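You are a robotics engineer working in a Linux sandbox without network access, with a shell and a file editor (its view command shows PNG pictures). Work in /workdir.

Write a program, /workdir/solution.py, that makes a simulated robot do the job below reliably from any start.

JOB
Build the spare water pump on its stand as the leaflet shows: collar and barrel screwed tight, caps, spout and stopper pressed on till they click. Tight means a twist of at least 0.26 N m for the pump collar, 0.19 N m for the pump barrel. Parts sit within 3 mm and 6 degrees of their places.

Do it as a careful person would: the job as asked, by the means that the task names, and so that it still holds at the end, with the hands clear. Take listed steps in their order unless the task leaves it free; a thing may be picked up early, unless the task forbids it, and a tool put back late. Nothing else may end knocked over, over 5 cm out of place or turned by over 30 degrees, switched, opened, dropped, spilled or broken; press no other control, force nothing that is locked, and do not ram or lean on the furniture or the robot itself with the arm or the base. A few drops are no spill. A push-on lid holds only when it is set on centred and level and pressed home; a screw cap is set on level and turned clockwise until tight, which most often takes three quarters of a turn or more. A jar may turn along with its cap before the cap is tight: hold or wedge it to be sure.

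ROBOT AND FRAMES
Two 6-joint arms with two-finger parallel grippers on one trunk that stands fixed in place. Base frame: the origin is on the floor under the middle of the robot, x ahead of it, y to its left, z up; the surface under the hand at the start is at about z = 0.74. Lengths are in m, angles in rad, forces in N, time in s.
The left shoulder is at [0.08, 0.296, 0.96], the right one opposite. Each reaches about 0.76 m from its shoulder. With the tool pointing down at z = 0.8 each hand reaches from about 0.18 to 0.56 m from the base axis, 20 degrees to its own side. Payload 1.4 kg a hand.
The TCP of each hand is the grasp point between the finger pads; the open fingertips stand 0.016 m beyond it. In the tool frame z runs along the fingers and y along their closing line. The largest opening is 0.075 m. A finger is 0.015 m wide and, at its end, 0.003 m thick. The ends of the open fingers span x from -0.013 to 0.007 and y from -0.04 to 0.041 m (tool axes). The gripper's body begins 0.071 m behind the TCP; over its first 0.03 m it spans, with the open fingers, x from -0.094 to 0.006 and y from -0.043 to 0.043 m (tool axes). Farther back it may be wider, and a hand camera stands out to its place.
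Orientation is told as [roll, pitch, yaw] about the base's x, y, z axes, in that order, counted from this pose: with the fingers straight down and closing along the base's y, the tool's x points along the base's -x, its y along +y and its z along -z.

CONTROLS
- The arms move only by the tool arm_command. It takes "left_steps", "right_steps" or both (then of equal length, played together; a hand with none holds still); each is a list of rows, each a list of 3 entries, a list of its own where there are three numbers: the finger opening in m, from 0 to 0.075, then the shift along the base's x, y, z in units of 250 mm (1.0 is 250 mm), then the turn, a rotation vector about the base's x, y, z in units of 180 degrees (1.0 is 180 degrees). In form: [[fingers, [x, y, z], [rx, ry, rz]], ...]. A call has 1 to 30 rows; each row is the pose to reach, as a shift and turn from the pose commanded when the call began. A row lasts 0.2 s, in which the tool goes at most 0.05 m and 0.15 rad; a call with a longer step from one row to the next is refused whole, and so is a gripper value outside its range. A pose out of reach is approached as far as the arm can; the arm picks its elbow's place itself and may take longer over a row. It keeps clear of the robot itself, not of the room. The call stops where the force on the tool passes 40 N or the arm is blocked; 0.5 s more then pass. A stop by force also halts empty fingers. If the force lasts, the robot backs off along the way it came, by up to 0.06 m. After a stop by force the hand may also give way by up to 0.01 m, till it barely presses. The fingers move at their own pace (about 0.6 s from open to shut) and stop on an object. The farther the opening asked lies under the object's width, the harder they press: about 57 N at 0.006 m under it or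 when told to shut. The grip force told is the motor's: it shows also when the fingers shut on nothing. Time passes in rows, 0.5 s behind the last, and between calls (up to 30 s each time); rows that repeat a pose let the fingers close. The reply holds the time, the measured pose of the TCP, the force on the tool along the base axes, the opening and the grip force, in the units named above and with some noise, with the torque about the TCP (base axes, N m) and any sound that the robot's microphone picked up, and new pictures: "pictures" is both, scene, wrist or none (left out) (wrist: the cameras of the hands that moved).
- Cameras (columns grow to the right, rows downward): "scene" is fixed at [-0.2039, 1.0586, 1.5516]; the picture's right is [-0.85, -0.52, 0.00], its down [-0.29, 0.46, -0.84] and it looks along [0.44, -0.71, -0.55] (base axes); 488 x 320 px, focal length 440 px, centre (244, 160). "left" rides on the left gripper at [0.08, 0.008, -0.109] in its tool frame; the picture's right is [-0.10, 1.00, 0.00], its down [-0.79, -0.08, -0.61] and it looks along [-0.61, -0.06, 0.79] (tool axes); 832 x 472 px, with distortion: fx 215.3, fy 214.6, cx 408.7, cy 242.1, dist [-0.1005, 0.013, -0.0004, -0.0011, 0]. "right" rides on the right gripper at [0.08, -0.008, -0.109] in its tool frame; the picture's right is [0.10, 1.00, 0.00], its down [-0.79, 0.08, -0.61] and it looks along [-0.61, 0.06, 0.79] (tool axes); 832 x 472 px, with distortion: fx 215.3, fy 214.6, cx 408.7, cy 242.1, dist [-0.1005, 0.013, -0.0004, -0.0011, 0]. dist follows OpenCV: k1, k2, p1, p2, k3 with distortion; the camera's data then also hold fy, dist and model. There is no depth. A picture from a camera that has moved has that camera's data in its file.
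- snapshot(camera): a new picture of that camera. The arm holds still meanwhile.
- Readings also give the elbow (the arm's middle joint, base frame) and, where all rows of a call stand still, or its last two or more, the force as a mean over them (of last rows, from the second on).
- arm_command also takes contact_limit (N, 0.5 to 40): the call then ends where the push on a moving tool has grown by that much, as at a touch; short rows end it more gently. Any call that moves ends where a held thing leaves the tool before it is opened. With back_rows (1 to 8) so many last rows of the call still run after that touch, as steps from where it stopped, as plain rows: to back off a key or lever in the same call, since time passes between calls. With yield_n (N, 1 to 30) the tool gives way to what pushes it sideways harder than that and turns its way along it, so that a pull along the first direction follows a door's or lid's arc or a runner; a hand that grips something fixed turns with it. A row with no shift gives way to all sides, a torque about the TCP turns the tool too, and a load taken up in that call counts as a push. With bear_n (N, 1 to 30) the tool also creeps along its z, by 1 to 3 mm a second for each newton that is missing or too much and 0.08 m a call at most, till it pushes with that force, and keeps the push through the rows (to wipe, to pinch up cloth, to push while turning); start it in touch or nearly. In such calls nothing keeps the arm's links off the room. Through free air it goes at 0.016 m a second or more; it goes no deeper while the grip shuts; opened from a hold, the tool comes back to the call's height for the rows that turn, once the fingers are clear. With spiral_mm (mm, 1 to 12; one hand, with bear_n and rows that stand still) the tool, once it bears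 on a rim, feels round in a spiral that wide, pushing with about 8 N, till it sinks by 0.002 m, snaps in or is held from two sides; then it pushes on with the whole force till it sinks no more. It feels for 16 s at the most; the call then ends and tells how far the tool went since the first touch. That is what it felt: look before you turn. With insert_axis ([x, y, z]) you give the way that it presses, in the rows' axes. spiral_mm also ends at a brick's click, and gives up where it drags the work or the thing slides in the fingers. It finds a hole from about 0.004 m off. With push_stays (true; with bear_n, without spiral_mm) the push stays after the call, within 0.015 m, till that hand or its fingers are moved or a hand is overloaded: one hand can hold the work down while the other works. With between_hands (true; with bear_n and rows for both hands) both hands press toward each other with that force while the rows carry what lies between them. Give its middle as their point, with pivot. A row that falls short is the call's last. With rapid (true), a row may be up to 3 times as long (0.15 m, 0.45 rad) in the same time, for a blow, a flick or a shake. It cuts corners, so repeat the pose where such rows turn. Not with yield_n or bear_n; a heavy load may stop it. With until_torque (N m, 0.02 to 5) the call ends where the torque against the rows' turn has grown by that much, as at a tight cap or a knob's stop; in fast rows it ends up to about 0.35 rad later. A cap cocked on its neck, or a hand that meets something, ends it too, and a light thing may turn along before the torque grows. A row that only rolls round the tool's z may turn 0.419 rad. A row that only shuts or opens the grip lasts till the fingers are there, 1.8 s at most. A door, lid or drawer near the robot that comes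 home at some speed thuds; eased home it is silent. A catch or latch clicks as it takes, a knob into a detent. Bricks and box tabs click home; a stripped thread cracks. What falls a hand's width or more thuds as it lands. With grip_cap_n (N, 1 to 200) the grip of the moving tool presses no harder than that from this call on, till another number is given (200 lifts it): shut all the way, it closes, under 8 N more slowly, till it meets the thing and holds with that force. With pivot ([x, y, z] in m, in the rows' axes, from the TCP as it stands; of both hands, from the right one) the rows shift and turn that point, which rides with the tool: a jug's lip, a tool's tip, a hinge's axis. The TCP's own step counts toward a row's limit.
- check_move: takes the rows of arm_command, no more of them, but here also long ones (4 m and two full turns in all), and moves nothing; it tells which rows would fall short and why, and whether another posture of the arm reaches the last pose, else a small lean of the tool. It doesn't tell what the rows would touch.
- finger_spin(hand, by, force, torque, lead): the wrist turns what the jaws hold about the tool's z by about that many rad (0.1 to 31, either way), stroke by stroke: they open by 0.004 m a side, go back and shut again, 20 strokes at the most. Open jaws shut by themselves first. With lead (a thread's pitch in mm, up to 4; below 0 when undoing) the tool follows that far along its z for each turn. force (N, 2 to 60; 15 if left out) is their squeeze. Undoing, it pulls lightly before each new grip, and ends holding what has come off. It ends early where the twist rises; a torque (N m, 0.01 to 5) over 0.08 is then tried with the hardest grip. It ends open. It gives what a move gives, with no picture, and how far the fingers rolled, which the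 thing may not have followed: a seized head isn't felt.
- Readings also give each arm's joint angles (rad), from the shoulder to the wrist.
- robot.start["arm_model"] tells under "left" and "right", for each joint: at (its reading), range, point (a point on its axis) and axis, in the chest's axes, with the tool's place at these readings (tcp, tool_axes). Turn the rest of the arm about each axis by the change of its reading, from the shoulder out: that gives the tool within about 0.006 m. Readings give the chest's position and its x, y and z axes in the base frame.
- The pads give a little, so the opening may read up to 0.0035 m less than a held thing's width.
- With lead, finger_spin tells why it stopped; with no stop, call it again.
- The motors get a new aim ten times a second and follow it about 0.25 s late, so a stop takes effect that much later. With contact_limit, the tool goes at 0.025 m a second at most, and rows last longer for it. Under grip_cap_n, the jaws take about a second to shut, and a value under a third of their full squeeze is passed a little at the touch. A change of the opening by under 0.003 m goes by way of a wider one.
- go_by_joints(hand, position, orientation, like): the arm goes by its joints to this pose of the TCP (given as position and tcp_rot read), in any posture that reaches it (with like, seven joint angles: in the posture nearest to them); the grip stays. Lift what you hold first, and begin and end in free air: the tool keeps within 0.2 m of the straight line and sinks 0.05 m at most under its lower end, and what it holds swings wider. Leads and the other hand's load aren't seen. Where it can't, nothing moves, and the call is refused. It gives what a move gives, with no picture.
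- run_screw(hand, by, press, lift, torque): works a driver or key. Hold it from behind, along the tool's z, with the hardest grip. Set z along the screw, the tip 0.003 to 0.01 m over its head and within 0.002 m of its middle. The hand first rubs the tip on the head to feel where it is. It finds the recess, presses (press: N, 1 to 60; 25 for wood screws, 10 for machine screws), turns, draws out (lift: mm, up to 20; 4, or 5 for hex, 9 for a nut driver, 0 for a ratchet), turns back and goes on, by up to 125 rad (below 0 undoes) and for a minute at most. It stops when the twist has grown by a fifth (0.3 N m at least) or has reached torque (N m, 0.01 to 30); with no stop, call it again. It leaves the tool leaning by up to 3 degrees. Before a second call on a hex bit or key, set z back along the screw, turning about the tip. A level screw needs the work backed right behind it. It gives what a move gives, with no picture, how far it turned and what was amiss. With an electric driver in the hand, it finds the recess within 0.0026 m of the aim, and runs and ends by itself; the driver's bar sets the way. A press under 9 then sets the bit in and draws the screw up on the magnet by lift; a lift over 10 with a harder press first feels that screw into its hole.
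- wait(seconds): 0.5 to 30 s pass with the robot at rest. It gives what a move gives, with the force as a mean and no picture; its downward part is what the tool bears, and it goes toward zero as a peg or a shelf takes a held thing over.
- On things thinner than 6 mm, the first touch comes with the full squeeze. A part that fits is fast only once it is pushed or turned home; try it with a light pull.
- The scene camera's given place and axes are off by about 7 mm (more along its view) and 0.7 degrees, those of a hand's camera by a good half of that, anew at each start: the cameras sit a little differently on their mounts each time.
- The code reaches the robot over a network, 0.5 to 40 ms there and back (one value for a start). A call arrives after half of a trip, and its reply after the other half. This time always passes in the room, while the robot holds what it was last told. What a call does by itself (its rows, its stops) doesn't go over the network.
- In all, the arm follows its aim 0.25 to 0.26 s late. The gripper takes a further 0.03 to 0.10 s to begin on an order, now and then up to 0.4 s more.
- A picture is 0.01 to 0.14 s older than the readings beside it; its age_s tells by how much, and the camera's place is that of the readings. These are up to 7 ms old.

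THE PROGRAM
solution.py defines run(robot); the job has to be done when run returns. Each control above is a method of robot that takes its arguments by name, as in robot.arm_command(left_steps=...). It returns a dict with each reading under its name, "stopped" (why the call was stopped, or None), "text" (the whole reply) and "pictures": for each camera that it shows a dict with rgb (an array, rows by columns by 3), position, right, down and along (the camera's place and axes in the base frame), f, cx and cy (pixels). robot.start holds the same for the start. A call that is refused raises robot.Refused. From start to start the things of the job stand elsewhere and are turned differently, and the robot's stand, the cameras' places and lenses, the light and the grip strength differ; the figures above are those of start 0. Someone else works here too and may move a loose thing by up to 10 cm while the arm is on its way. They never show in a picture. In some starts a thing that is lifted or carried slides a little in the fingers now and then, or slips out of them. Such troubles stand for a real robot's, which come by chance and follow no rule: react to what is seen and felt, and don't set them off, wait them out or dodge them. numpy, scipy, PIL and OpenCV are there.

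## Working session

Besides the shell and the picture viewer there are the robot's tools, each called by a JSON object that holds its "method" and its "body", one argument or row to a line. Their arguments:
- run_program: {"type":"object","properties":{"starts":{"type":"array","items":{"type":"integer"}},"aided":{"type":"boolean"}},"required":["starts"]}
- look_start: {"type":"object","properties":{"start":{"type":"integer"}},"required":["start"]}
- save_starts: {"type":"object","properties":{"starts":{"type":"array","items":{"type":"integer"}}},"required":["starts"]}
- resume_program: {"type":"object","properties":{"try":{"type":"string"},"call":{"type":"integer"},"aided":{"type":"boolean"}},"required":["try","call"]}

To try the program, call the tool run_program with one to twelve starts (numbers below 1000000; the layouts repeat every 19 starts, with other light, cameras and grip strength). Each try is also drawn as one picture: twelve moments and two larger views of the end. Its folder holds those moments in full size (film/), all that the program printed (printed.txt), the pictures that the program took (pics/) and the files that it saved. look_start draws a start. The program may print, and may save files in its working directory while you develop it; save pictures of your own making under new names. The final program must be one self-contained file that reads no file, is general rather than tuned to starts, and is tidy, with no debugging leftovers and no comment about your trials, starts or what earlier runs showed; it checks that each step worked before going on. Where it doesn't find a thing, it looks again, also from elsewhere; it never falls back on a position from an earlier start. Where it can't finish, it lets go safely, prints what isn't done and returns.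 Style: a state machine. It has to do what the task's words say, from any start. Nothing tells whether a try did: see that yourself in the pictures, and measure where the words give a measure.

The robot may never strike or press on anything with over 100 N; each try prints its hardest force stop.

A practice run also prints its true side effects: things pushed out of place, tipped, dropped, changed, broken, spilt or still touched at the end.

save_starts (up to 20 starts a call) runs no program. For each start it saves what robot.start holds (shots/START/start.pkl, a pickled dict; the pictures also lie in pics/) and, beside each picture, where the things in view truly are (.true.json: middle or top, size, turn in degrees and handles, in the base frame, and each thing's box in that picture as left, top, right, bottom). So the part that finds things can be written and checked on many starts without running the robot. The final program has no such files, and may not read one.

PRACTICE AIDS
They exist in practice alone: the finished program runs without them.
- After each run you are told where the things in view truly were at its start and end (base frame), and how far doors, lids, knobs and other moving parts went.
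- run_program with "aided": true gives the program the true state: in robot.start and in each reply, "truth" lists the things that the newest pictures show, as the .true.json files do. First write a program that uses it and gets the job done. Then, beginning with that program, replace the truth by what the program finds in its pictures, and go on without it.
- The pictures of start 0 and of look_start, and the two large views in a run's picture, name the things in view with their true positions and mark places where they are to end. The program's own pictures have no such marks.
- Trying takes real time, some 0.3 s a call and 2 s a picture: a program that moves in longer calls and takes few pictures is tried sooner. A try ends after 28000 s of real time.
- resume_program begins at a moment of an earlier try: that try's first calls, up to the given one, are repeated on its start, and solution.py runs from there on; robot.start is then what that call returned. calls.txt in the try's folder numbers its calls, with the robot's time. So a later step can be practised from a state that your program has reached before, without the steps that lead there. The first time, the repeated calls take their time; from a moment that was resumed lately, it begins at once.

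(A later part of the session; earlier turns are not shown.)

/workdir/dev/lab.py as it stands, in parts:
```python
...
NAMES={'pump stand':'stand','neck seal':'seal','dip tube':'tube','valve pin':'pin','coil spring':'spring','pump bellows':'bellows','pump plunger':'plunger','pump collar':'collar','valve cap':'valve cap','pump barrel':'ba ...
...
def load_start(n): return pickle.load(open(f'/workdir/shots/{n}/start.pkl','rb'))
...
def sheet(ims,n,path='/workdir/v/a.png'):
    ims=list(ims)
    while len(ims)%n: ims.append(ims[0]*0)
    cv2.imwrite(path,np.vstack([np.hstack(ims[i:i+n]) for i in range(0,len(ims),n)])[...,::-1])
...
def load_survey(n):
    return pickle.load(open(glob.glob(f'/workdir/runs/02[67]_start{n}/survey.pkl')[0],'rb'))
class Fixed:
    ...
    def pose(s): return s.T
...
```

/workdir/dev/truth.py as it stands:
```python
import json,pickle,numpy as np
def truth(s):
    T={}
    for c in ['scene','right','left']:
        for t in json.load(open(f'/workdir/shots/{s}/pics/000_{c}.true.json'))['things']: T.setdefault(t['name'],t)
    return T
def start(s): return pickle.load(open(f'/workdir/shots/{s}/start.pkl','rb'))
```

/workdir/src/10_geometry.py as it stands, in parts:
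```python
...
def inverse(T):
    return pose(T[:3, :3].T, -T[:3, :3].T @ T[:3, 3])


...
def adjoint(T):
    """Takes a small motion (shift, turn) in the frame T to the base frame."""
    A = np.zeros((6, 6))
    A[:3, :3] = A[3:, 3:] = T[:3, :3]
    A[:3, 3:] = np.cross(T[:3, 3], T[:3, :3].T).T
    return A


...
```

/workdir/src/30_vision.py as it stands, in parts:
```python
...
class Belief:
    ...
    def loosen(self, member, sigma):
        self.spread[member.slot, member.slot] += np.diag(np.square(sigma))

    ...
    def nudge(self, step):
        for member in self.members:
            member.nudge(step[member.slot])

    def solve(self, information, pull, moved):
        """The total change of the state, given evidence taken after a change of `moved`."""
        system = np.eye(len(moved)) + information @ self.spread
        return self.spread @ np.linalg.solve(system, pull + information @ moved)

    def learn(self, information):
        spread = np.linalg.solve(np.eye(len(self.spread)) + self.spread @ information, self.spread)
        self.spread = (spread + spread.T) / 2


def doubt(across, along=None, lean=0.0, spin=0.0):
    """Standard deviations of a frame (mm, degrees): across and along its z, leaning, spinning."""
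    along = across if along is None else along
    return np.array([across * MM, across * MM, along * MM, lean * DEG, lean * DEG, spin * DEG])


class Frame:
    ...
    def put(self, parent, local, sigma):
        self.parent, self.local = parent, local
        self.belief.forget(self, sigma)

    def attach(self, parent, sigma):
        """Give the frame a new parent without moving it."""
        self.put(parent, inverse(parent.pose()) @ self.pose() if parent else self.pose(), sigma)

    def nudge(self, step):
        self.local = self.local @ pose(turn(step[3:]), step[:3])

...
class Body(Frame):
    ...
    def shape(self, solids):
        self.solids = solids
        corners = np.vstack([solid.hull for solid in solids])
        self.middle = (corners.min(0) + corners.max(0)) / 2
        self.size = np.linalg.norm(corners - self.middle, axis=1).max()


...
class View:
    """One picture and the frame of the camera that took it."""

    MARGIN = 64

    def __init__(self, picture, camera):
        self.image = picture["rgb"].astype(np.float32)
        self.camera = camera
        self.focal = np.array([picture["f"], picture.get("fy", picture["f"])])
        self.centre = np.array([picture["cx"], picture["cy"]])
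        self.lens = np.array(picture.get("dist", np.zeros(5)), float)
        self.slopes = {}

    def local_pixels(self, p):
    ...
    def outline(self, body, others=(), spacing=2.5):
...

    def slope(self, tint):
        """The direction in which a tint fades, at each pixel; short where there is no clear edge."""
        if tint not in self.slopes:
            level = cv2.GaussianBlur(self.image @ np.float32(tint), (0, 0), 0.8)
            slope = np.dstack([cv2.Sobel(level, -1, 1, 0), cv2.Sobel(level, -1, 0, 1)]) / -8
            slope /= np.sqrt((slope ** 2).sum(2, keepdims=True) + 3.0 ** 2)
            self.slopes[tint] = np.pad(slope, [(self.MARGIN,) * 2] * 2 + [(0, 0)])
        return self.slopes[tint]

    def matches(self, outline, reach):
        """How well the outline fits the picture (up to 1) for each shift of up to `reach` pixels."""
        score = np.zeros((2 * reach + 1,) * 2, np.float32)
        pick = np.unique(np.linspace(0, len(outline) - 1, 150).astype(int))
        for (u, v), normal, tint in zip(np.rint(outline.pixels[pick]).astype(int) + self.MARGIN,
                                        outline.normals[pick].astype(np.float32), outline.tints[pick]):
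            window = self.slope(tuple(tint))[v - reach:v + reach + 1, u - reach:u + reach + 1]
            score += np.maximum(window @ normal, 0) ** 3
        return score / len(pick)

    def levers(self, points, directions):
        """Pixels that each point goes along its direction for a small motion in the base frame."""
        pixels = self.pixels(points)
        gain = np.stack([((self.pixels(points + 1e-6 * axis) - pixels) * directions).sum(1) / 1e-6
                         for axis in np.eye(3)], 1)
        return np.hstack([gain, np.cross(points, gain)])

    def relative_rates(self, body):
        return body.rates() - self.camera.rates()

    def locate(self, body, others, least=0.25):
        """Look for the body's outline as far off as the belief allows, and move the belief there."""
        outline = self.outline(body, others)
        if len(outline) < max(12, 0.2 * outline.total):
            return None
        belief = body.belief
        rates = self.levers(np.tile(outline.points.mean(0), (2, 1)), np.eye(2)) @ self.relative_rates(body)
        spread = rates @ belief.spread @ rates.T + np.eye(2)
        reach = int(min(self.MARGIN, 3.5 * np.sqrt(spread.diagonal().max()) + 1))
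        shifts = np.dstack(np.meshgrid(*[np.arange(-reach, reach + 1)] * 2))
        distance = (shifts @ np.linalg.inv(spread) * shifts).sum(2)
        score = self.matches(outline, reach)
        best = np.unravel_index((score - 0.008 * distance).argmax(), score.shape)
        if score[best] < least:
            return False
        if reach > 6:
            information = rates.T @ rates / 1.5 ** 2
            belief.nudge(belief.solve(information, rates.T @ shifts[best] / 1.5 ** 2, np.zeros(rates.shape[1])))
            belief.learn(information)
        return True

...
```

```bash
cd /workdir; cat dev/lab.py
```

```text
import glob,pickle,sys,time
for _f in sorted(glob.glob('/workdir/src/*.py')): exec(compile(open(_f).read(),_f,'exec'))
np.set_printoptions(precision=4,suppress=True,linewidth=200)
NAMES={'pump stand':'stand','neck seal':'seal','dip tube':'tube','valve pin':'pin','coil spring':'spring','pump bellows':'bellows','pump plunger':'plunger','pump collar':'collar','valve cap':'valve cap','pump barrel':'barrel','push cap':'push cap','vent stopper':'stopper','pump board':'board','pump spout':'spout'}
def true_poses(truth):
    OFF={'collar':shift(0,0.0016,0),'spout':shift(0,0.0343,0)}
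    return {NAMES[t['name']]:pose(turn([0,0,t['yaw']*DEG]),[*t['centre'][:2],t['foot_top_z'][0]])@OFF.get(NAMES[t['name']],np.eye(4)) for t in truth if t['name'] in NAMES}
class Fake:
    def __init__(s,start): s.start=start
def load_start(n): return pickle.load(open(f'/workdir/shots/{n}/start.pkl','rb'))
def draw(view,bodies,others=None,scale=3,gain=1.5,box=None):
    im=np.clip(view.image*gain,0,255).astype(np.uint8)
    O=[view.outline(b,others or bodies) for b in bodies]
    if box is None: box=(0,0,im.shape[1],im.shape[0])
    x0,y0,x1,y1=map(int,box)
    im=cv2.warpAffine(im,np.array([[scale,0,(0.5-x0)*scale-0.5],[0,scale,(0.5-y0)*scale-0.5]],float),(int((x1-x0)*scale),int((y1-y0)*scale)),flags=cv2.INTER_CUBIC)
    for o in O:
        for p in o.pixels:
            q=((p-[x0,y0]+0.5)*scale-0.5)
            cv2.circle(im,(int(q[0]*16),int(q[1]*16)),12,(255,0,255),-1,cv2.LINE_AA,4)
    return im
def crop(view,body,bodies,size=300,half=None,gain=1.5):
    c=carry(body.pose(),body.middle);p=view.pixels(c);half=int(half or 1.15*body.size*view.focal[0]/np.linalg.norm(c-view.camera.place())+4)
    p=np.rint(p)
    return cv2.resize(draw(view,bodies,scale=size/2/half,box=(p[0]-half,p[1]-half,p[0]+half,p[1]+half),gain=gain),(size,size))
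def sheet(ims,n,path='/workdir/v/a.png'):
    ims=list(ims)
    while len(ims)%n: ims.append(ims[0]*0)
    cv2.imwrite(path,np.vstack([np.hstack(ims[i:i+n]) for i in range(0,len(ims),n)])[...,::-1])
def see(cell,A,bodies=None):
    v=A.look(); B=[b for b in cell.parts.values() if b.known]
    vis=[b for b in sorted(bodies or B,key=lambda b:-b.size) if v.covers(b.place()) and (bodies or v.pixels(b.place())[1]<215)]
    ok=[b for b in vis if v.locate(b,B)]
    v.agreed=v.fit(ok,B) if ok else {}
    return v
def aided(robot):
    cell=Cell(robot); TP=true_poses(robot.start['truth'])
    for n,b in cell.parts.items():
        if n in TP: b.put(None,TP[n],doubt(0.4,0.3,0.05,0.5)); b.known=True
    B=[b for b in cell.parts.values() if b.known]
    for A in cell.arms.values():
        v=View(robot.start['pictures'][A.side],A.camera)
        vis=[b for b in sorted(B,key=lambda b:-b.size) if v.covers(b.place()) and v.pixels(b.place())[1]<215]
        ok=[b for b in vis if v.locate(b,B)]
        if ok: v.fit(ok,B)
    return cell
def at(x,y,z,yaw=0,pitch=0,roll=0): return pose(hand_axes(yaw,pitch,roll),[x,y,z])
def bearing(A,p): return heading(np.array(p[:2])-A.kinematics.base[:2])
def facing(A,p,z,dyaw=0,pitch=0): return at(p[0],p[1],z,bearing(A,p)+dyaw,pitch)
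def up(T,h): return shift(z=h)@T
def best_yaw(cell,A,b,z,pitch=0,half=0.03,span=1.6):
    p=b.place(); best=None
    for d in np.arange(-span,span+0.01,0.2):
        T=facing(A,p,z,d,pitch)
        if min(A.kinematics.room(T),A.kinematics.room(up(T,0.06)))<0.05: continue
        pts=carry(T,[(x,s*(half+0.004),0) for x in(-0.04,-0.02,0,0.006) for s in(-1,1)])
        c=min([np.linalg.norm(pts[:,:2]-o.place()[:2],axis=1).min()-o.size*0.75 for o in cell.parts.values() if o is not b and o.known])
        sc=min(c,0.015)-0.003*abs(d)
        if best is None or sc>best[0]: best=(sc,d)
    return facing(A,p,z,best[1],pitch)
def pick(cell,A,b,height,width,pitch=0,force=20,dyaw=None,offset=(0,0,0)):
    z=b.place()[2]+height
    G=best_yaw(cell,A,b,z,pitch,width/2+0.008) if dyaw is None else facing(A,b.place(),z,dyaw,pitch)
    rel=inverse(pose(t=b.place()))@G@shift(*offset)
    goal=lambda: pose(t=b.place())@rel
    A.opening=min(0.075,width+0.018)
    top=b.place()[2]+b.middle[2]*2
    H=A.pose().copy(); H[2,3]=max(H[2,3],0.90); H2=goal(); H2[2,3]=max(0.90,z)
    A.travel(H,H2,up(goal(),top+0.03-z)); see(cell,A)
    A.settle(up(goal(),top+0.022-z),tries=1)
    A.settle(goal(),tries=2)
    o=A.grip(0.0,rows=7,grip_cap_n=force)
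    b.attach(A.tool,doubt(1,1,2,2))
    print('pick',b.name,'gap',A.gap,o[A.side+'_gripper_force'],o['stopped'],'local',b.local[:3,3]*1000)
    return goal

class Tap:
    """logs every call"""
    def __init__(s,robot): s.r=robot; s.start=robot.start; s.Refused=robot.Refused; s.n=0; s.f=open('tap.txt','w'); s.truth={}
    def __getattr__(s,name):
        def f(**kw):
            o=getattr(s.r,name)(**kw); s.n+=1
            for t in o.get('truth',[]) or []: s.truth[NAMES.get(t['name'],t['name'])]=t
            k={a:(len(b) if a.endswith('steps') else b) for a,b in kw.items()}
            side='right' if 'right_steps' in kw or kw.get('hand')=='right' else 'left'
            keep=[l for l in o['text'].split('\n') if not l.startswith(('left_','right_','chest','time_s')) and 'joints allow' not in l]
            s.f.write('%d %s %s t=%s %s | %s\n'%(s.n,name,k,o.get('time_s'),' '.join(str(o.get(side+x)).replace(' ','') for x in('_position','_tcp_rot','_contact_force','_wrist_torque','_finger_gap','_gripper_force')) if 'time_s' in o and side+'_position' in o else '',str(o.get('stopped') or '')+' / '.join(keep)[:600])); s.f.flush()
            return o
        return f
    def mark(s,*a): s.f.write('## '+' '.join(map(str,a))+'\n')
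def see(cell,A,bodies=None,fingers=True):
    v=A.look(); B=[b for b in cell.parts.values() if b.known]+[a.fingers for a in cell.arms.values()]
    vis=[b for b in sorted(bodies or B[:-2],key=lambda b:-b.size) if v.covers(b.place()) and (bodies or v.pixels(b.place())[1]<215)]
    if fingers: vis=[A.fingers]+vis
    ok=[b for b in vis if v.locate(b,B)]
    v.agreed=v.fit(ok,B) if ok else {}
    return v
def true_rel(tap,a,b):
    t,u=tap.truth[a],tap.truth[b]; return [round((t['centre'][k]-u['centre'][k])*1000) for k in(0,1)],round((t['foot_top_z'][0]-u['foot_top_z'][0])*1000),t['tilt'],t['yaw']
def aim_part(A,b,target,free_spin=True):
    """tool pose that takes the held body to the target pose"""
    T=b.pose()
    if free_spin: target=pose(turn(swing(T[:3,2],target[:3,2]))@T[:3,:3],target[:3,3])
    return target@inverse(T)@A.pose()
def offset(b,target):
    D=inverse(target)@b.pose(); return 'off %s lean %.1f'%(np.round(target[:3,:3]@D[:3,3]*1000,1),tilt(D)/DEG)

def checkpoint(cell,name):
    r=cell.robot; cell.robot=None; rep=cell.reply; cell.reply=None
    pickle.dump((cell,r.n,r.truth),open('/workdir/ck/%s.pkl'%name,'wb')); cell.robot=r; cell.reply=rep; print('CHECKPOINT',name,r.n)
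def restore(robot,name):
    cell,n,tr=pickle.load(open('/workdir/ck/%s.pkl'%name,'rb')); robot.n=n; robot.truth=tr; cell.robot=robot; return cell
K=[0]
def shot(cell,A,bs,tag=''):
    v=see(cell,A,bs); K[0]+=1
    cv2.imwrite('s%02d.png'%K[0],draw(v,bs+[A.fingers],[b for b in cell.parts.values() if b.known]+[A.fingers],box=(300,110,520,330))[...,::-1])
    cell.robot.mark('shot',K[0],tag,{b.name:float(round(a,2)) for b,a in v.agreed.items()}); return v
def bring(cell,A,b,seat,hover,refs,dyaw=0,pitch=0):
    cell.robot.mark('bring',b.name); S=cell.parts['stand']
    H=A.pose().copy(); H[2,3]=max(0.90,H[2,3]+(0.06 if H[2,3]<0.9 else 0)); A.follow(A.line(A.aim,A.reading_for(H),0.03)); shot(cell,A,[b],'held')
    G=facing(A,S.place(),0.9,dyaw,pitch); G=pose(G[:3,:3],G[:3,3]+up(seat(),hover)[:3,3]-(G@b.local)[:3,3])
    H[2,3]=G[2,3]+0.015
    A.travel(H,up(G,0.015)); shot(cell,A,[b]+refs,'over')
    A.settle(aim_part(A,b,up(seat(),hover)),tries=2); shot(cell,A,[b]+refs,'hover')
    A.settle(aim_part(A,b,up(seat(),hover)),tries=3); print(b.name,offset(b,up(seat(),hover)),true_rel(cell.robot,b.name,'stand'))
def leave(cell,A,b,w,refs=()):
    S=cell.parts['stand']
    A.grip(min(0.075,w+0.014)); b.attach(S,doubt(1,3,1,3)); A.follow(A.line(A.aim,up(A.pose()*0+A.read,0.04),0.02)); shot(cell,A,[b,S,*refs],'left'); print('END',b.name,true_rel(cell.robot,b.name,'stand'),b.local[:3,3]*1000)
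def screw(cell,A,b,G0,limit,strokes=6,push=0.014,first=True):
    S=cell.parts['stand']; robot=cell.robot
    for stroke in range(strokes):
        c=S.place()
        if stroke or not first:
            A.grip(0.075); A.travel(up(A.pose(),0.045),up(G0,0.045)); see(cell,A,[S]); G0=up(G0,-0.0015); G0[:2,3]=S.place()[:2]; A.settle(up(G0,0.035),tries=1); A.settle(G0,tries=2); A.grip(0,rows=7)
        o=A.call([A.reading_for(about(c,[0,0,-np.pi/30*k])@up(G0,-push)) for k in range(1,30)],until_torque=limit)
        t=A.torque[2]; A.look(); print(stroke,o['stopped'],t,A.force,true_rel(robot,b.name,'stand'),robot.truth['stand']['yaw'])
        if o['stopped']: break
def push(cell,A,b,seat,n,step=0.004,maxf=40):
    line=''
    for i in range(n):
        o=A.call([up(A.aim,-step/2),up(A.aim,-step)]); D=inverse(seat())@b.pose()
        line+=' (%.1f,%.1f,%.1f|%.0fN)'%(*(b.place()-seat()[:3,3])*1000,A.force[2])+('CLICK' if 'snap' in o['text'] else '')
        if A.force[2]>maxf or 'snap' in o['text'] or o['stopped']: break
    print(line,o['stopped'] or '')
def load_survey(n):
    return pickle.load(open(glob.glob(f'/workdir/runs/02[67]_start{n}/survey.pkl')[0],'rb'))
class Fixed:
    def __init__(s,T): s.T=T
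    def pose(s): return s.T
    def place(s): return s.T[:3,3]
```

```bash
cd /workdir; cat dev/t6.py; cat solution.py; ls v runs | head -80; cat shots/0/pics/*.true.json | head -c 3500
```

```text
from lab import *
from truth import truth
ims=[]
COL={'stand':(60,60,60),'seal':(255,130,0),'tube':(200,200,200),'pin':(255,0,0),'spring':(150,150,90),'bellows':(130,130,130),'plunger':(0,120,255),'collar':(220,220,255),'valve cap':(0,200,0),'barrel':(255,255,255),'push cap':(0,0,150),'stopper':(255,220,0),'board':(40,90,70),'spout':(0,255,255)}
for s in range(19):
    T={**truth(s+19),**truth(s)}; im=np.full((380,300,3),110,np.uint8); S=330
    f=lambda x,y:(int((x-0.0)*S),int(190-(y-0.08)*S))
    for n in ['pump board','pump leaflet']+[k for k in T if k in NAMES and k!='pump board']:
        if n not in T: continue
        t=T[n]; c=COL.get(NAMES.get(n),(200,180,180)); x,y=t['centre'][:2]; a,b=t['size'][:2]
        if a==b: cv2.circle(im,f(x,y),int(a/2*S),c,-1)
        else:
            R=turn([0,0,t['yaw']*DEG])[:2,:2]; cv2.fillPoly(im,[np.array([f(*(R@[i*a/2,j*b/2]+[x,y])) for i,j in((1,1),(1,-1),(-1,-1),(-1,1))])],c)
    for sg in(1,-1):
        for r in(0.40,0.5,0.6): cv2.circle(im,f(0.06,0.3*sg),int(r*S),(170,170,0))
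    cv2.putText(im,str(s),(5,20),0,0.7,(255,255,255)); im[:,-1]=0; im[-1]=0; ims.append(im)
    d=lambda n:[np.hypot(T[n]['centre'][0]-0.06,T[n]['centre'][1]-0.3*sg) for sg in(1,-1)]
    far={NAMES[n]:float(round(min(d(n)),2)) for n in T if n in NAMES and min(d(n))>0.53}
    print(s,T['pump stand']['centre'][:2],'L %.2f R %.2f'%tuple(d('pump stand')),far)
sheet(ims,7)
import sys; sys.path.insert(0,'/workdir/dev')
from lab import *
def run(robot):
    cell=Cell(robot); L,R=cell.arms['left'],cell.arms['right']; log=[]; T={}
    def shot(A):
        o=robot.snapshot(camera=A.side); log.append((A.side,dict(cell.reply,pictures=None),o['pictures'][A.side]))
        for t in o.get('truth',[]): T.setdefault(t['name'],t)
    def go(A,*a):
        o=A.travel(at(*a))
        if o['cut']: print('cut',A.side,a)
        shot(A)
    go(R,0.32,-0.28,0.95,0,0); go(R,0.40,-0.28,0.96,0,-0.5)
    go(L,0.38,0.10,0.97,-0.3,-0.5); go(L,0.40,0.40,0.96,0.1,-0.5); go(L,0.32,0.42,0.95,0,0)
    go(R,0.38,-0.02,0.97,0.3,-0.5)
    for t in robot.start['truth']: T.setdefault(t['name'],t)
    pickle.dump((robot.start,log,list(T.values())),open('survey.pkl','wb'))
runs:
002_start1
003_start0
004_start0
005_start0
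006_start0
008_start0
009_start0
010_start0
010_start1
011_start0
012_start0
013_start0
014_start0
014_start1
015_start0
016_start0
017_start0
018_start0
019_start0
020_start0
021_start0
022_start0
023_start0
024_start0
024_start2
025_start0
026_start0
026_start1
026_start2
026_start3
026_start4
026_start5
026_start6
026_start7
026_start8
026_start9
027_start10
027_start11
027_start12
027_start13
027_start14
027_start15
027_start16
027_start17
027_start18

v:
a.png
b.png
p0.png
p1.png
p2.png
scenes.png
{"time_s": 0.0, "things": [{"name": "pump stand", "centre": [0.428, 0.158, 0.794], "size": [0.14, 0.12, 0.09], "yaw": -179.0, "tilt": 0, "foot_top_z": [0.749, 0.839], "box": [337, 173, 414, 253]}, {"name": "neck seal", "centre": [0.293, 0.393, 0.754], "size": [0.047, 0.047, 0.011], "yaw": 64.0, "tilt": 0, "foot_top_z": [0.749, 0.76], "box": [516, 110, 554, 149]}, {"name": "dip tube", "centre": [0.223, 0.268, 0.791], "size": [0.027, 0.027, 0.084], "yaw": 111.0, "tilt": 0, "foot_top_z": [0.749, 0.833], "box": [438, 50, 467, 83]}, {"name": "valve pin", "centre": [0.248, 0.33, 0.758], "size": [0.013, 0.013, 0.018], "yaw": 155.0, "tilt": 0, "foot_top_z": [0.749, 0.767], "box": [488, 86, 502, 99]}, {"name": "coil spring", "centre": [0.269, 0.205, 0.766], "size": [0.033, 0.033, 0.035], "yaw": -142.0, "tilt": 0, "foot_top_z": [0.749, 0.784], "box": [384, 98, 412, 127]}, {"name": "pump bellows", "centre": [0.275, 0.085, 0.769], "size": [0.04, 0.04, 0.04], "yaw": -76.0, "tilt": 0, "foot_top_z": [0.749, 0.789], "box": [292, 105, 333, 141]}, {"name": "pump plunger", "centre": [0.336, 0.032, 0.769], "size": [0.047, 0.047, 0.04], "yaw": 179.0, "tilt": 0, "foot_top_z": [0.749, 0.789], "box": [275, 148, 313, 182]}, {"name": "pump collar", "centre": [0.475, 0.396, 0.766], "size": [0.057, 0.093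, 0.034], "yaw": -108.0, "tilt": 0, "foot_top_z": [0.749, 0.783], "box": [492, 216, 530, 252]}, {"name": "valve cap", "centre": [0.292, 0.143, 0.76], "size": [0.027, 0.027, 0.023], "yaw": 155.0, "tilt": 0, "foot_top_z": [0.749, 0.772], "box": [345, 120, 368, 144]}, {"name": "pump barrel", "centre": [0.403, -0.029, 0.774], "size": [0.055, 0.055, 0.05], "yaw": -94.0, "tilt": 0, "foot_top_z": [0.749, 0.799], "box": [250, 185, 295, 227]}, {"name": "push cap", "centre": [0.324, -0.077, 0.758], "size": [0.043, 0.043, 0.018], "yaw": -34.0, "tilt": 0, "foot_top_z": [0.749, 0.766], "box": [222, 146, 253, 176]}, {"name": "pump spout", "centre": [0.308, -0.141, 0.784], "size": [0.016, 0.085, 0.065], "yaw": -90.0, "tilt": 0, "foot_top_z": [0.752, 0.817], "box": [157, 130, 217, 189]}, {"name": "vent stopper", "centre": [0.217, 0.069, 0.761], "size": [0.014, 0.014, 0.024], "yaw": 55.0, "tilt": 0, "foot_top_z": [0.749, 0.773], "box": [283, 70, 301, 83]}, {"name": "pump board", "centre": [0.342, 0.099, 0.759], "size": [0.82, 0.32, 0.039], "yaw": -90.0, "tilt": 0, "foot_top_z": [0.74, 0.779], "box": [64, 31, 659, 244]}, {"name": "pump leaflet", "centre": [0.665, 0.138, 0.873], "size": [0.42, 0.193, 0.265], "yaw": -90.0, "tilt": 0, "foot_top_z": [0.74, 1.005], "box": [256, 261, 478, 416]}]}{"time_s": 0.0, "things": [{"name": "pump stand", "centre": [0.428, 0.158, 0.794], "size": [0.14, 0.12, 0.09], "yaw": -179.0, "tilt": 0, "foot_top_z": [0.749, 0.839], "box": [450, 201, 529, 273]}, {"name": "neck seal", "centre": [0.293, 0.393, 0.754], "size": [0.047, 0.047, 0.011], "yaw": 64.0, "tilt": 0, "foot_top_z": [0.749, 0.76], "box": [613, 179, 640, 205]}, {"name": "dip tube", "centre": [0.223, 0.268, 0.791], "size": [0.027, 0.027, 0.084], "yaw": 111.0, "tilt": 0, "foot_top_z": [0.749, 0.833], "box":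 [588, 135, 642, 169]}, {"name": "valve pin", "centre": [0.248, 0.33, 0.758], "size": [0.013, 0.013, 0.018], "yaw": 155.0, "tilt": 0, "foot_top_z": [0.749, 0.767], "box": [609, 158, 622, 170]}, {"name": "coil spring", "centre": [0.269, 0.205, 0.766], "size": [0.033, 0.033, 0.035], "yaw": -142.0, "tilt": 0, "foot_top_z": [0.749, 0.784], "box": [536, 151, 568, 179]}, {"name": "pump bellows", "cent
```

View /workdir/start0/pics/000_scene.png

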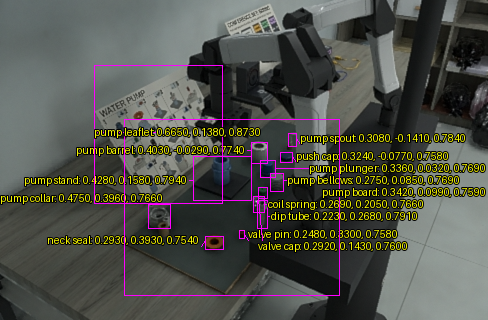

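```bash
cd /workdir/dev; cat > t16.py <<'E'
from lab import *
n=int(sys.argv[1])
start,log,truth=load_survey(n)
ims=[start['pictures'][s]['rgb'] for s in('left','right')]+[p['rgb'] for _,_,p in log]
sheet([np.clip(i[:330]*1.4,0,255).astype(np.uint8) for i in ims],2)
E
python t16.py 14; python t6.py >/dev/null; cp ../v/a.png ../v/map.png; python t16.py 14
```

```text
(no output)
```

View /workdir/v/a.png

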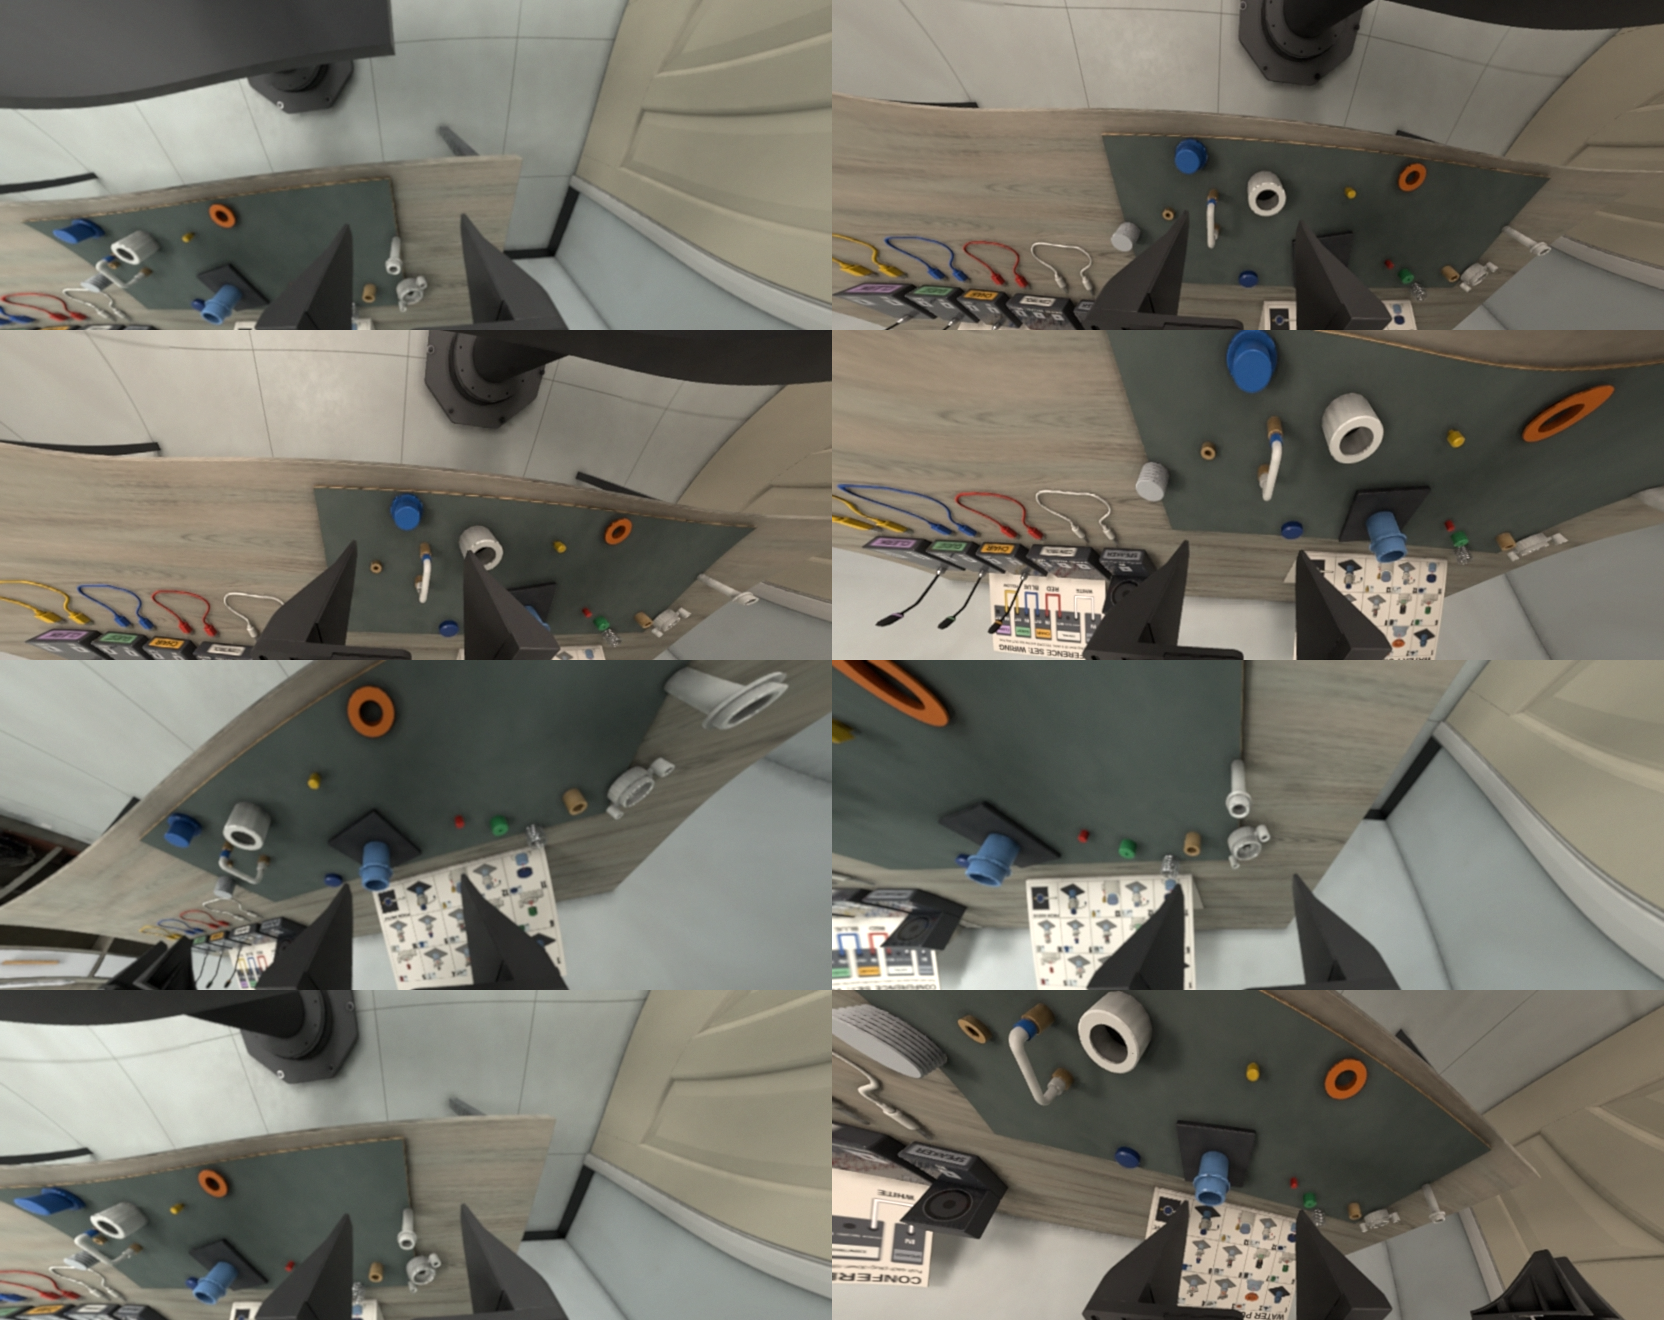

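View /workdir/v/map.png

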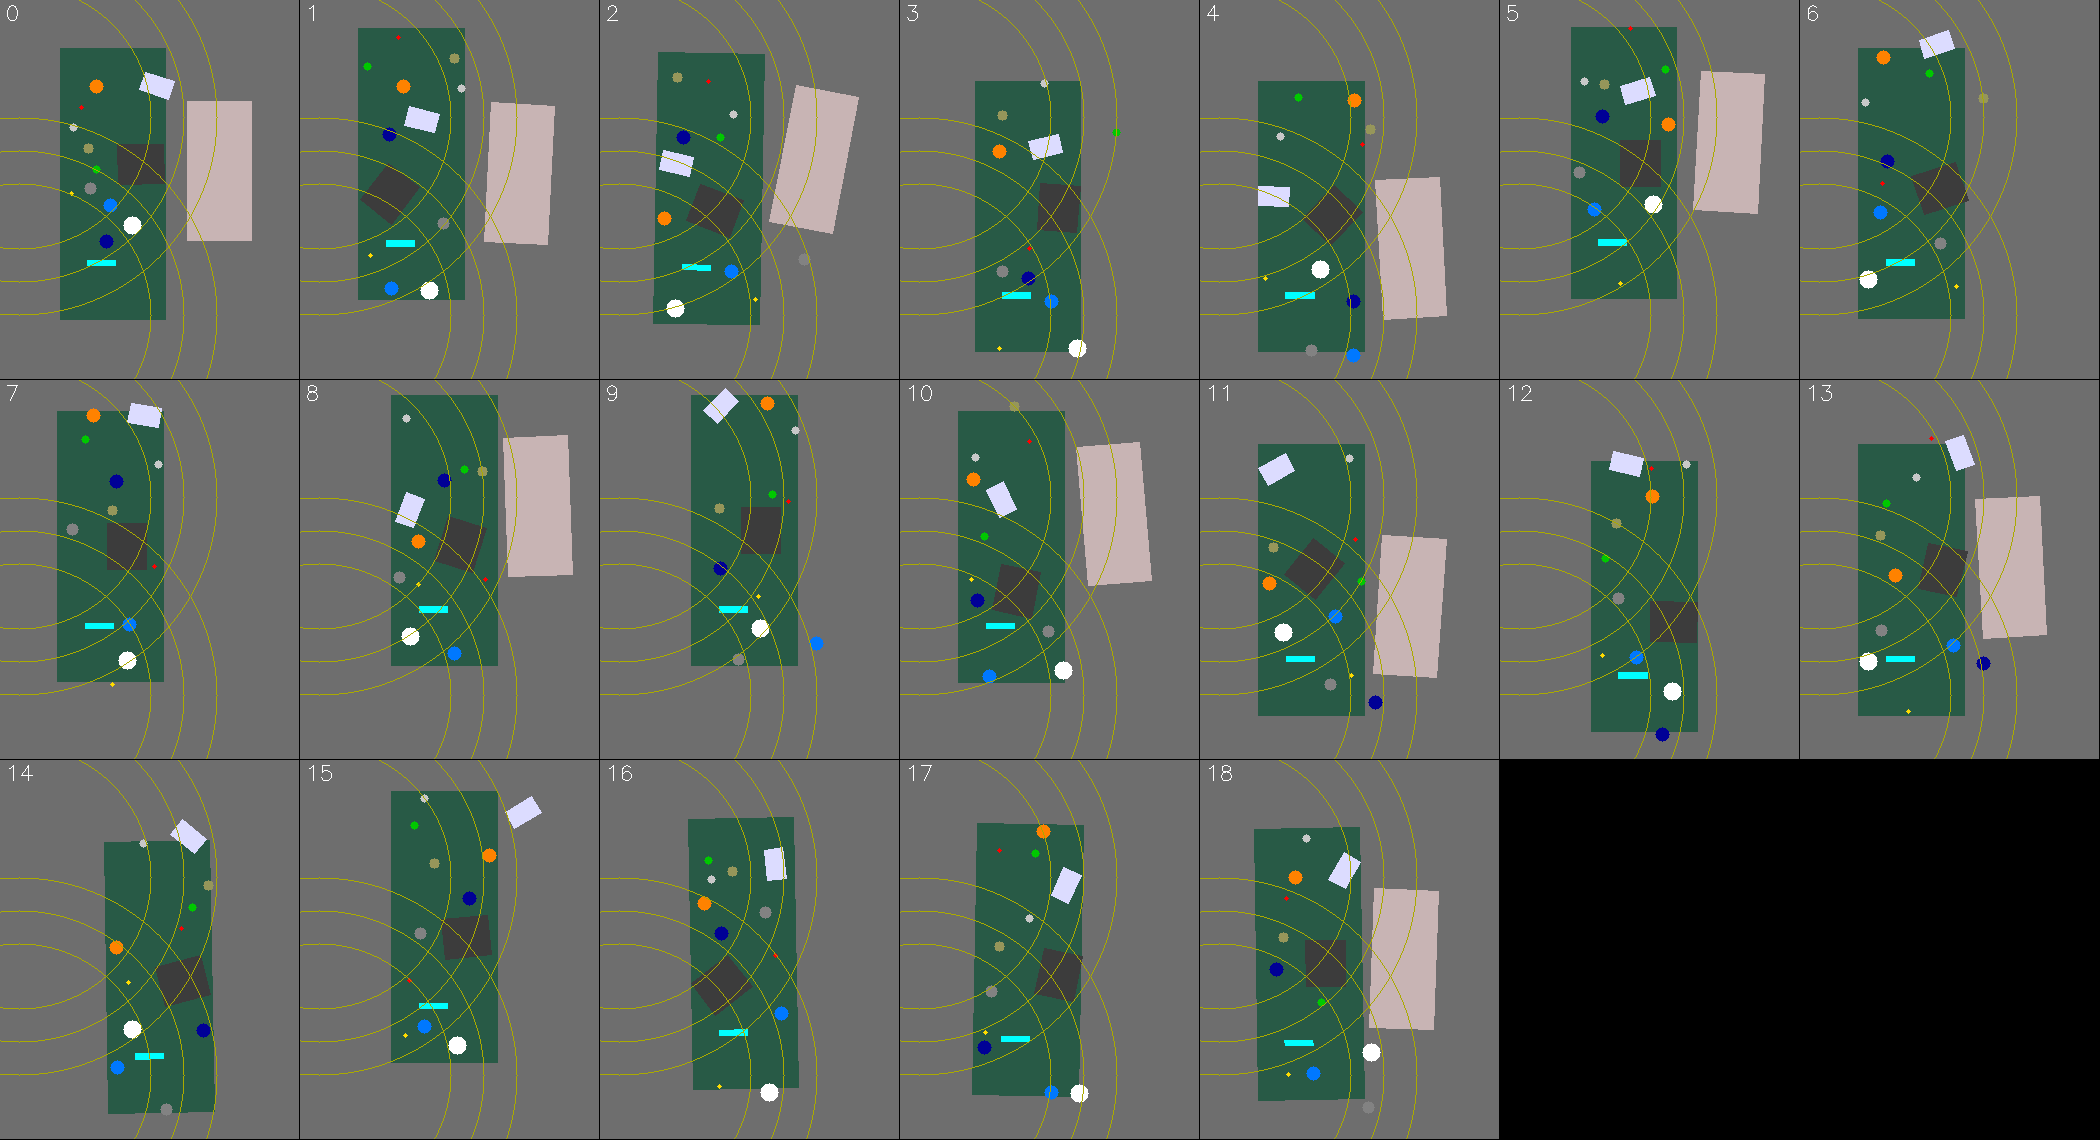

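```bash
cd /workdir; mkdir -p old; cp -r src old/src1; cp dev/lab.py old/lab1.py; cat dev/shapefit.py; cat dev/truth.py; python - <<'E'
import sys; sys.path.insert(0,'dev')
from lab import *
start,log,truth=load_survey(14)
print(start.keys()); print(log[0][1].keys()); print({k:v for k,v in log[0][2].items() if k!='rgb'})
print([ (t['name'],t['centre'],t['yaw'],t.get('tilt')) for t in truth if t['name'] not in NAMES])
E
```

```text
from lab import *
from scipy.spatial import cKDTree
def fixed_view(picture,C):
    b=Belief(); return View(picture,Frame(b,None,C))
def mk(solids,tint,T):
    b=Body(Belief(),'x',solids,tint); b.local=T; return b
def fitshape(make,P,obs,tint,free=None,its=(4,3,2,2,1.5,1.5),slack=(0.4,0.1),prior=3.0,verbose=True):
    """obs: list of dict(view,T,others,extra)"""
    P=dict(P); keys=list(free or P); P0=dict(P)
    for reach in its:
        H=np.eye(len(keys))/prior**2; g=np.array([P0[k]-P[k] for k in keys])/prior**2; keep=[]; res=[]
        for o in obs:
            v=o['view']; b=mk(make(P,o),tint,o['T']); O=v.outline(b,o.get('others',()),spacing=1.5)
            if len(O)<15: continue
            off,st=v.edges(O,reach); w=np.minimum(st/15,1)**2/(1+(off/(0.3*reach))**2)**2/0.4**2
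            J=np.zeros((len(O),len(keys)))
            for j,k in enumerate(keys):
                O2=v.outline(mk(make(dict(P,**{k:P[k]+0.2}),o),tint,o['T']),(),spacing=1.5)
                d,i=cKDTree(np.hstack([O2.points/MM,O2.normals])).query(np.hstack([O.points/MM,O.normals]))
                nn=unit(O2.normals[i]+O.normals)
                J[:,j]=np.where(d<2.5,((O2.pixels[i]-O.pixels)*nn).sum(1)/0.2,0)
            c=O.points.mean(0); Lv=v.levers(O.points,O.normals)@adjoint(pose(t=c))
            S=Lv.T@(Lv*w[:,None])+np.diag(1/np.array([slack[0]*MM]*3+[slack[1]*DEG]*2+[slack[-1]*DEG])**2)
            Cx=Lv.T@(J*w[:,None]); gl=Lv.T@(w*off)
            H+=J.T@(J*w[:,None])-Cx.T@np.linalg.solve(S,Cx); g+=J.T@(w*off)-Cx.T@np.linalg.solve(S,gl)
            keep.append((o,S,Cx,gl,c)); res.append(np.mean((abs(off)<0.7)&(st>4)))
        dx=np.linalg.solve(H,g)
        for k,d in zip(keys,dx): P[k]+=d
        for o,S,Cx,gl,c in keep:
            m=np.linalg.solve(S,gl-Cx@dx); o['T']=pose(t=m[:3])@about(c,m[3:])@o['T']
    if verbose:
        sd=np.sqrt(np.linalg.inv(H).diagonal())
        print('agree %.2f n=%d'%(np.mean(res),len(res)),' '.join('%s=%.2f(%.2f)'%(k,P[k],s) for k,s in zip(keys,sd)))
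    return P
import json,pickle,numpy as np
def truth(s):
    T={}
    for c in ['scene','right','left']:
        for t in json.load(open(f'/workdir/shots/{s}/pics/000_{c}.true.json'))['things']: T.setdefault(t['name'],t)
    return T
def start(s): return pickle.load(open(f'/workdir/shots/{s}/start.pkl','rb'))
dict_keys(['stopped', 'text', 'time_s', 'left_position', 'left_tcp_rot', 'left_contact_force', 'left_wrist_torque', 'left_finger_gap', 'left_gripper_force', 'left_joint angles', 'left_elbow', 'right_position', 'right_tcp_rot', 'right_contact_force', 'right_wrist_torque', 'right_finger_gap', 'right_gripper_force', 'right_joint angles', 'right_elbow', 'chest position', 'chest axes', 'truth', 'pictures', 'arm_model'])
dict_keys(['stopped', 'text', 'time_s', 'left_position', 'left_tcp_rot', 'left_contact_force', 'left_wrist_torque', 'left_finger_gap', 'left_gripper_force', 'left_joint angles', 'left_elbow', 'right_position', 'right_tcp_rot', 'right_contact_force', 'right_wrist_torque', 'right_finger_gap', 'right_gripper_force', 'right_joint angles', 'right_elbow', "right joints allow a turn about the tool's z of", 'chest position', 'chest axes', 'truth', 'pictures', 'cut'])
{'position': array([ 0.2414, -0.2855,  1.0602]), 'right': array([-0.0953,  0.9954,  0.0063]), 'down': array([0.793 , 0.0721, 0.6049]), 'along': array([ 0.6017,  0.0626, -0.7963]), 'f': 215.3, 'cx': 408.7, 'cy': 242.1, 'fy': 214.6, 'dist': array([-0.1005,  0.013 , -0.0004, -0.0011,  0.    ]), 'model': 'radial', 'age_s': 0.035}Traceback (most recent call last):
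  File "<stdin>", line 5, in <module>
KeyError: 'yaw'
```

```bash
cd /workdir; python - <<'E'
import re
p='src/30_vision.py'; s=open(p).read()
s=s.replace('''        self.spread = (spread + spread.T) / 2

''','''        self.spread = (spread + spread.T) / 2

    def observe(self, rates, misses, sigma):
        """Take in measurements that differ from the belief by `misses`."""
        rates = rates / np.reshape(sigma, (-1, 1))
        self.nudge(self.solve(rates.T @ rates, rates.T @ (misses / sigma), np.zeros(len(self.spread))))
        self.learn(rates.T @ rates)

''',1)
s=s.replace('''    def attach(self, parent, sigma):
        """Give the frame a new parent without moving it."""
        self.put(parent, inverse(parent.pose()) @ self.pose() if parent else self.pose(), sigma)
''','''    def attach(self, parent, sigma=np.zeros(6)):
        """Give the frame a new parent without moving it, and doubt its place a little more."""
        change = np.eye(len(self.belief.spread))
        change[self.slot] = adjoint(inverse(self.pose())) @ (self.rates() - parent.rates())
        self.belief.spread = change @ self.belief.spread @ change.T
        self.parent, self.local = parent, inverse(parent.pose()) @ self.pose()
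        self.belief.loosen(self, sigma)
''')
s=s.replace('''    MARGIN = 64

''','')
s=s.replace('''        self.slopes = {}
''','')
a=s.index('    def slope(self, tint):'); b=s.index('    def levers(self')
s=s[:a]+'''    def matches(self, outline, reach):
        """How well the outline fits the picture (up to 1) for each shift of up to `reach` pixels."""
        pick = np.unique(np.linspace(0, len(outline) - 1, 120).astype(int))
        pixels = np.rint(outline.pixels[pick]).astype(int)
        corner, size = pixels.min(0) - reach - 3, np.ptp(pixels, axis=0) + 2 * reach + 7
        patch = cv2.GaussianBlur(cv2.getRectSubPix(self.image, size, corner + (size - 1) / 2), (0, 0), 0.8)
        score, side, slopes = np.zeros((2 * reach + 1,) * 2, np.float32), 2 * reach + 1, {}
        for (u, v), normal, tint in zip(pixels - corner - reach, outline.normals[pick].tolist(),
                                        map(tuple, outline.tints[pick].tolist())):
            if tint not in slopes:
                level = patch.astype(np.float32) @ np.float32(tint)
                slope = np.stack([cv2.Sobel(level, -1, 1, 0), cv2.Sobel(level, -1, 0, 1)]) / -8
                slopes[tint] = slope / np.sqrt((slope ** 2).sum(0) + 3.0 ** 2)
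            across, down = slopes[tint][:, v:v + side, u:u + side]
            cosine = np.maximum(across * normal[0] + down * normal[1], 0)
            score += cosine * cosine * cosine
        return score / len(pick)

'''+s[b:]
s=s.replace("int(min(self.MARGIN, 3.5","int(min(64, 3.5")
s=s.replace('''            information = rates.T @ rates / 1.5 ** 2
            belief.nudge(belief.solve(information, rates.T @ shifts[best] / 1.5 ** 2, np.zeros(rates.shape[1])))
            belief.learn(information)
''','''            belief.observe(rates, shifts[best], 1.5)
''')
open(p,'w').write(s)
E
cat > dev/t17.py <<'E'
from lab import *
from scipy import ndimage
ims=[]
for n in map(int,sys.argv[1:]):
    start=load_start(n)
    for side in('left','right'):
        im=start['pictures'][side]['rgb'].astype(np.float32)
        sm=cv2.GaussianBlur(im,(0,0),2.0)
        l=np.log(sm+4); green=l[...,1]-(l[...,0]+l[...,2])/2
        br=sm.mean(2)
        m=(green>0.055)&(br<95)&(br>20)
        out=np.clip(im*1.5,0,255).astype(np.uint8); 
        g=np.clip(green*1500+60,0,255).astype(np.uint8)
        ims+= [cv2.resize(out,None,fx=.5,fy=.5),cv2.resize(np.dstack([g,g,m.astype(np.uint8)*255]),None,fx=.5,fy=.5)]
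sheet(ims,4)
E
cd dev; python t17.py 0 1 2 3 22 30
```

```text
(no output)
```

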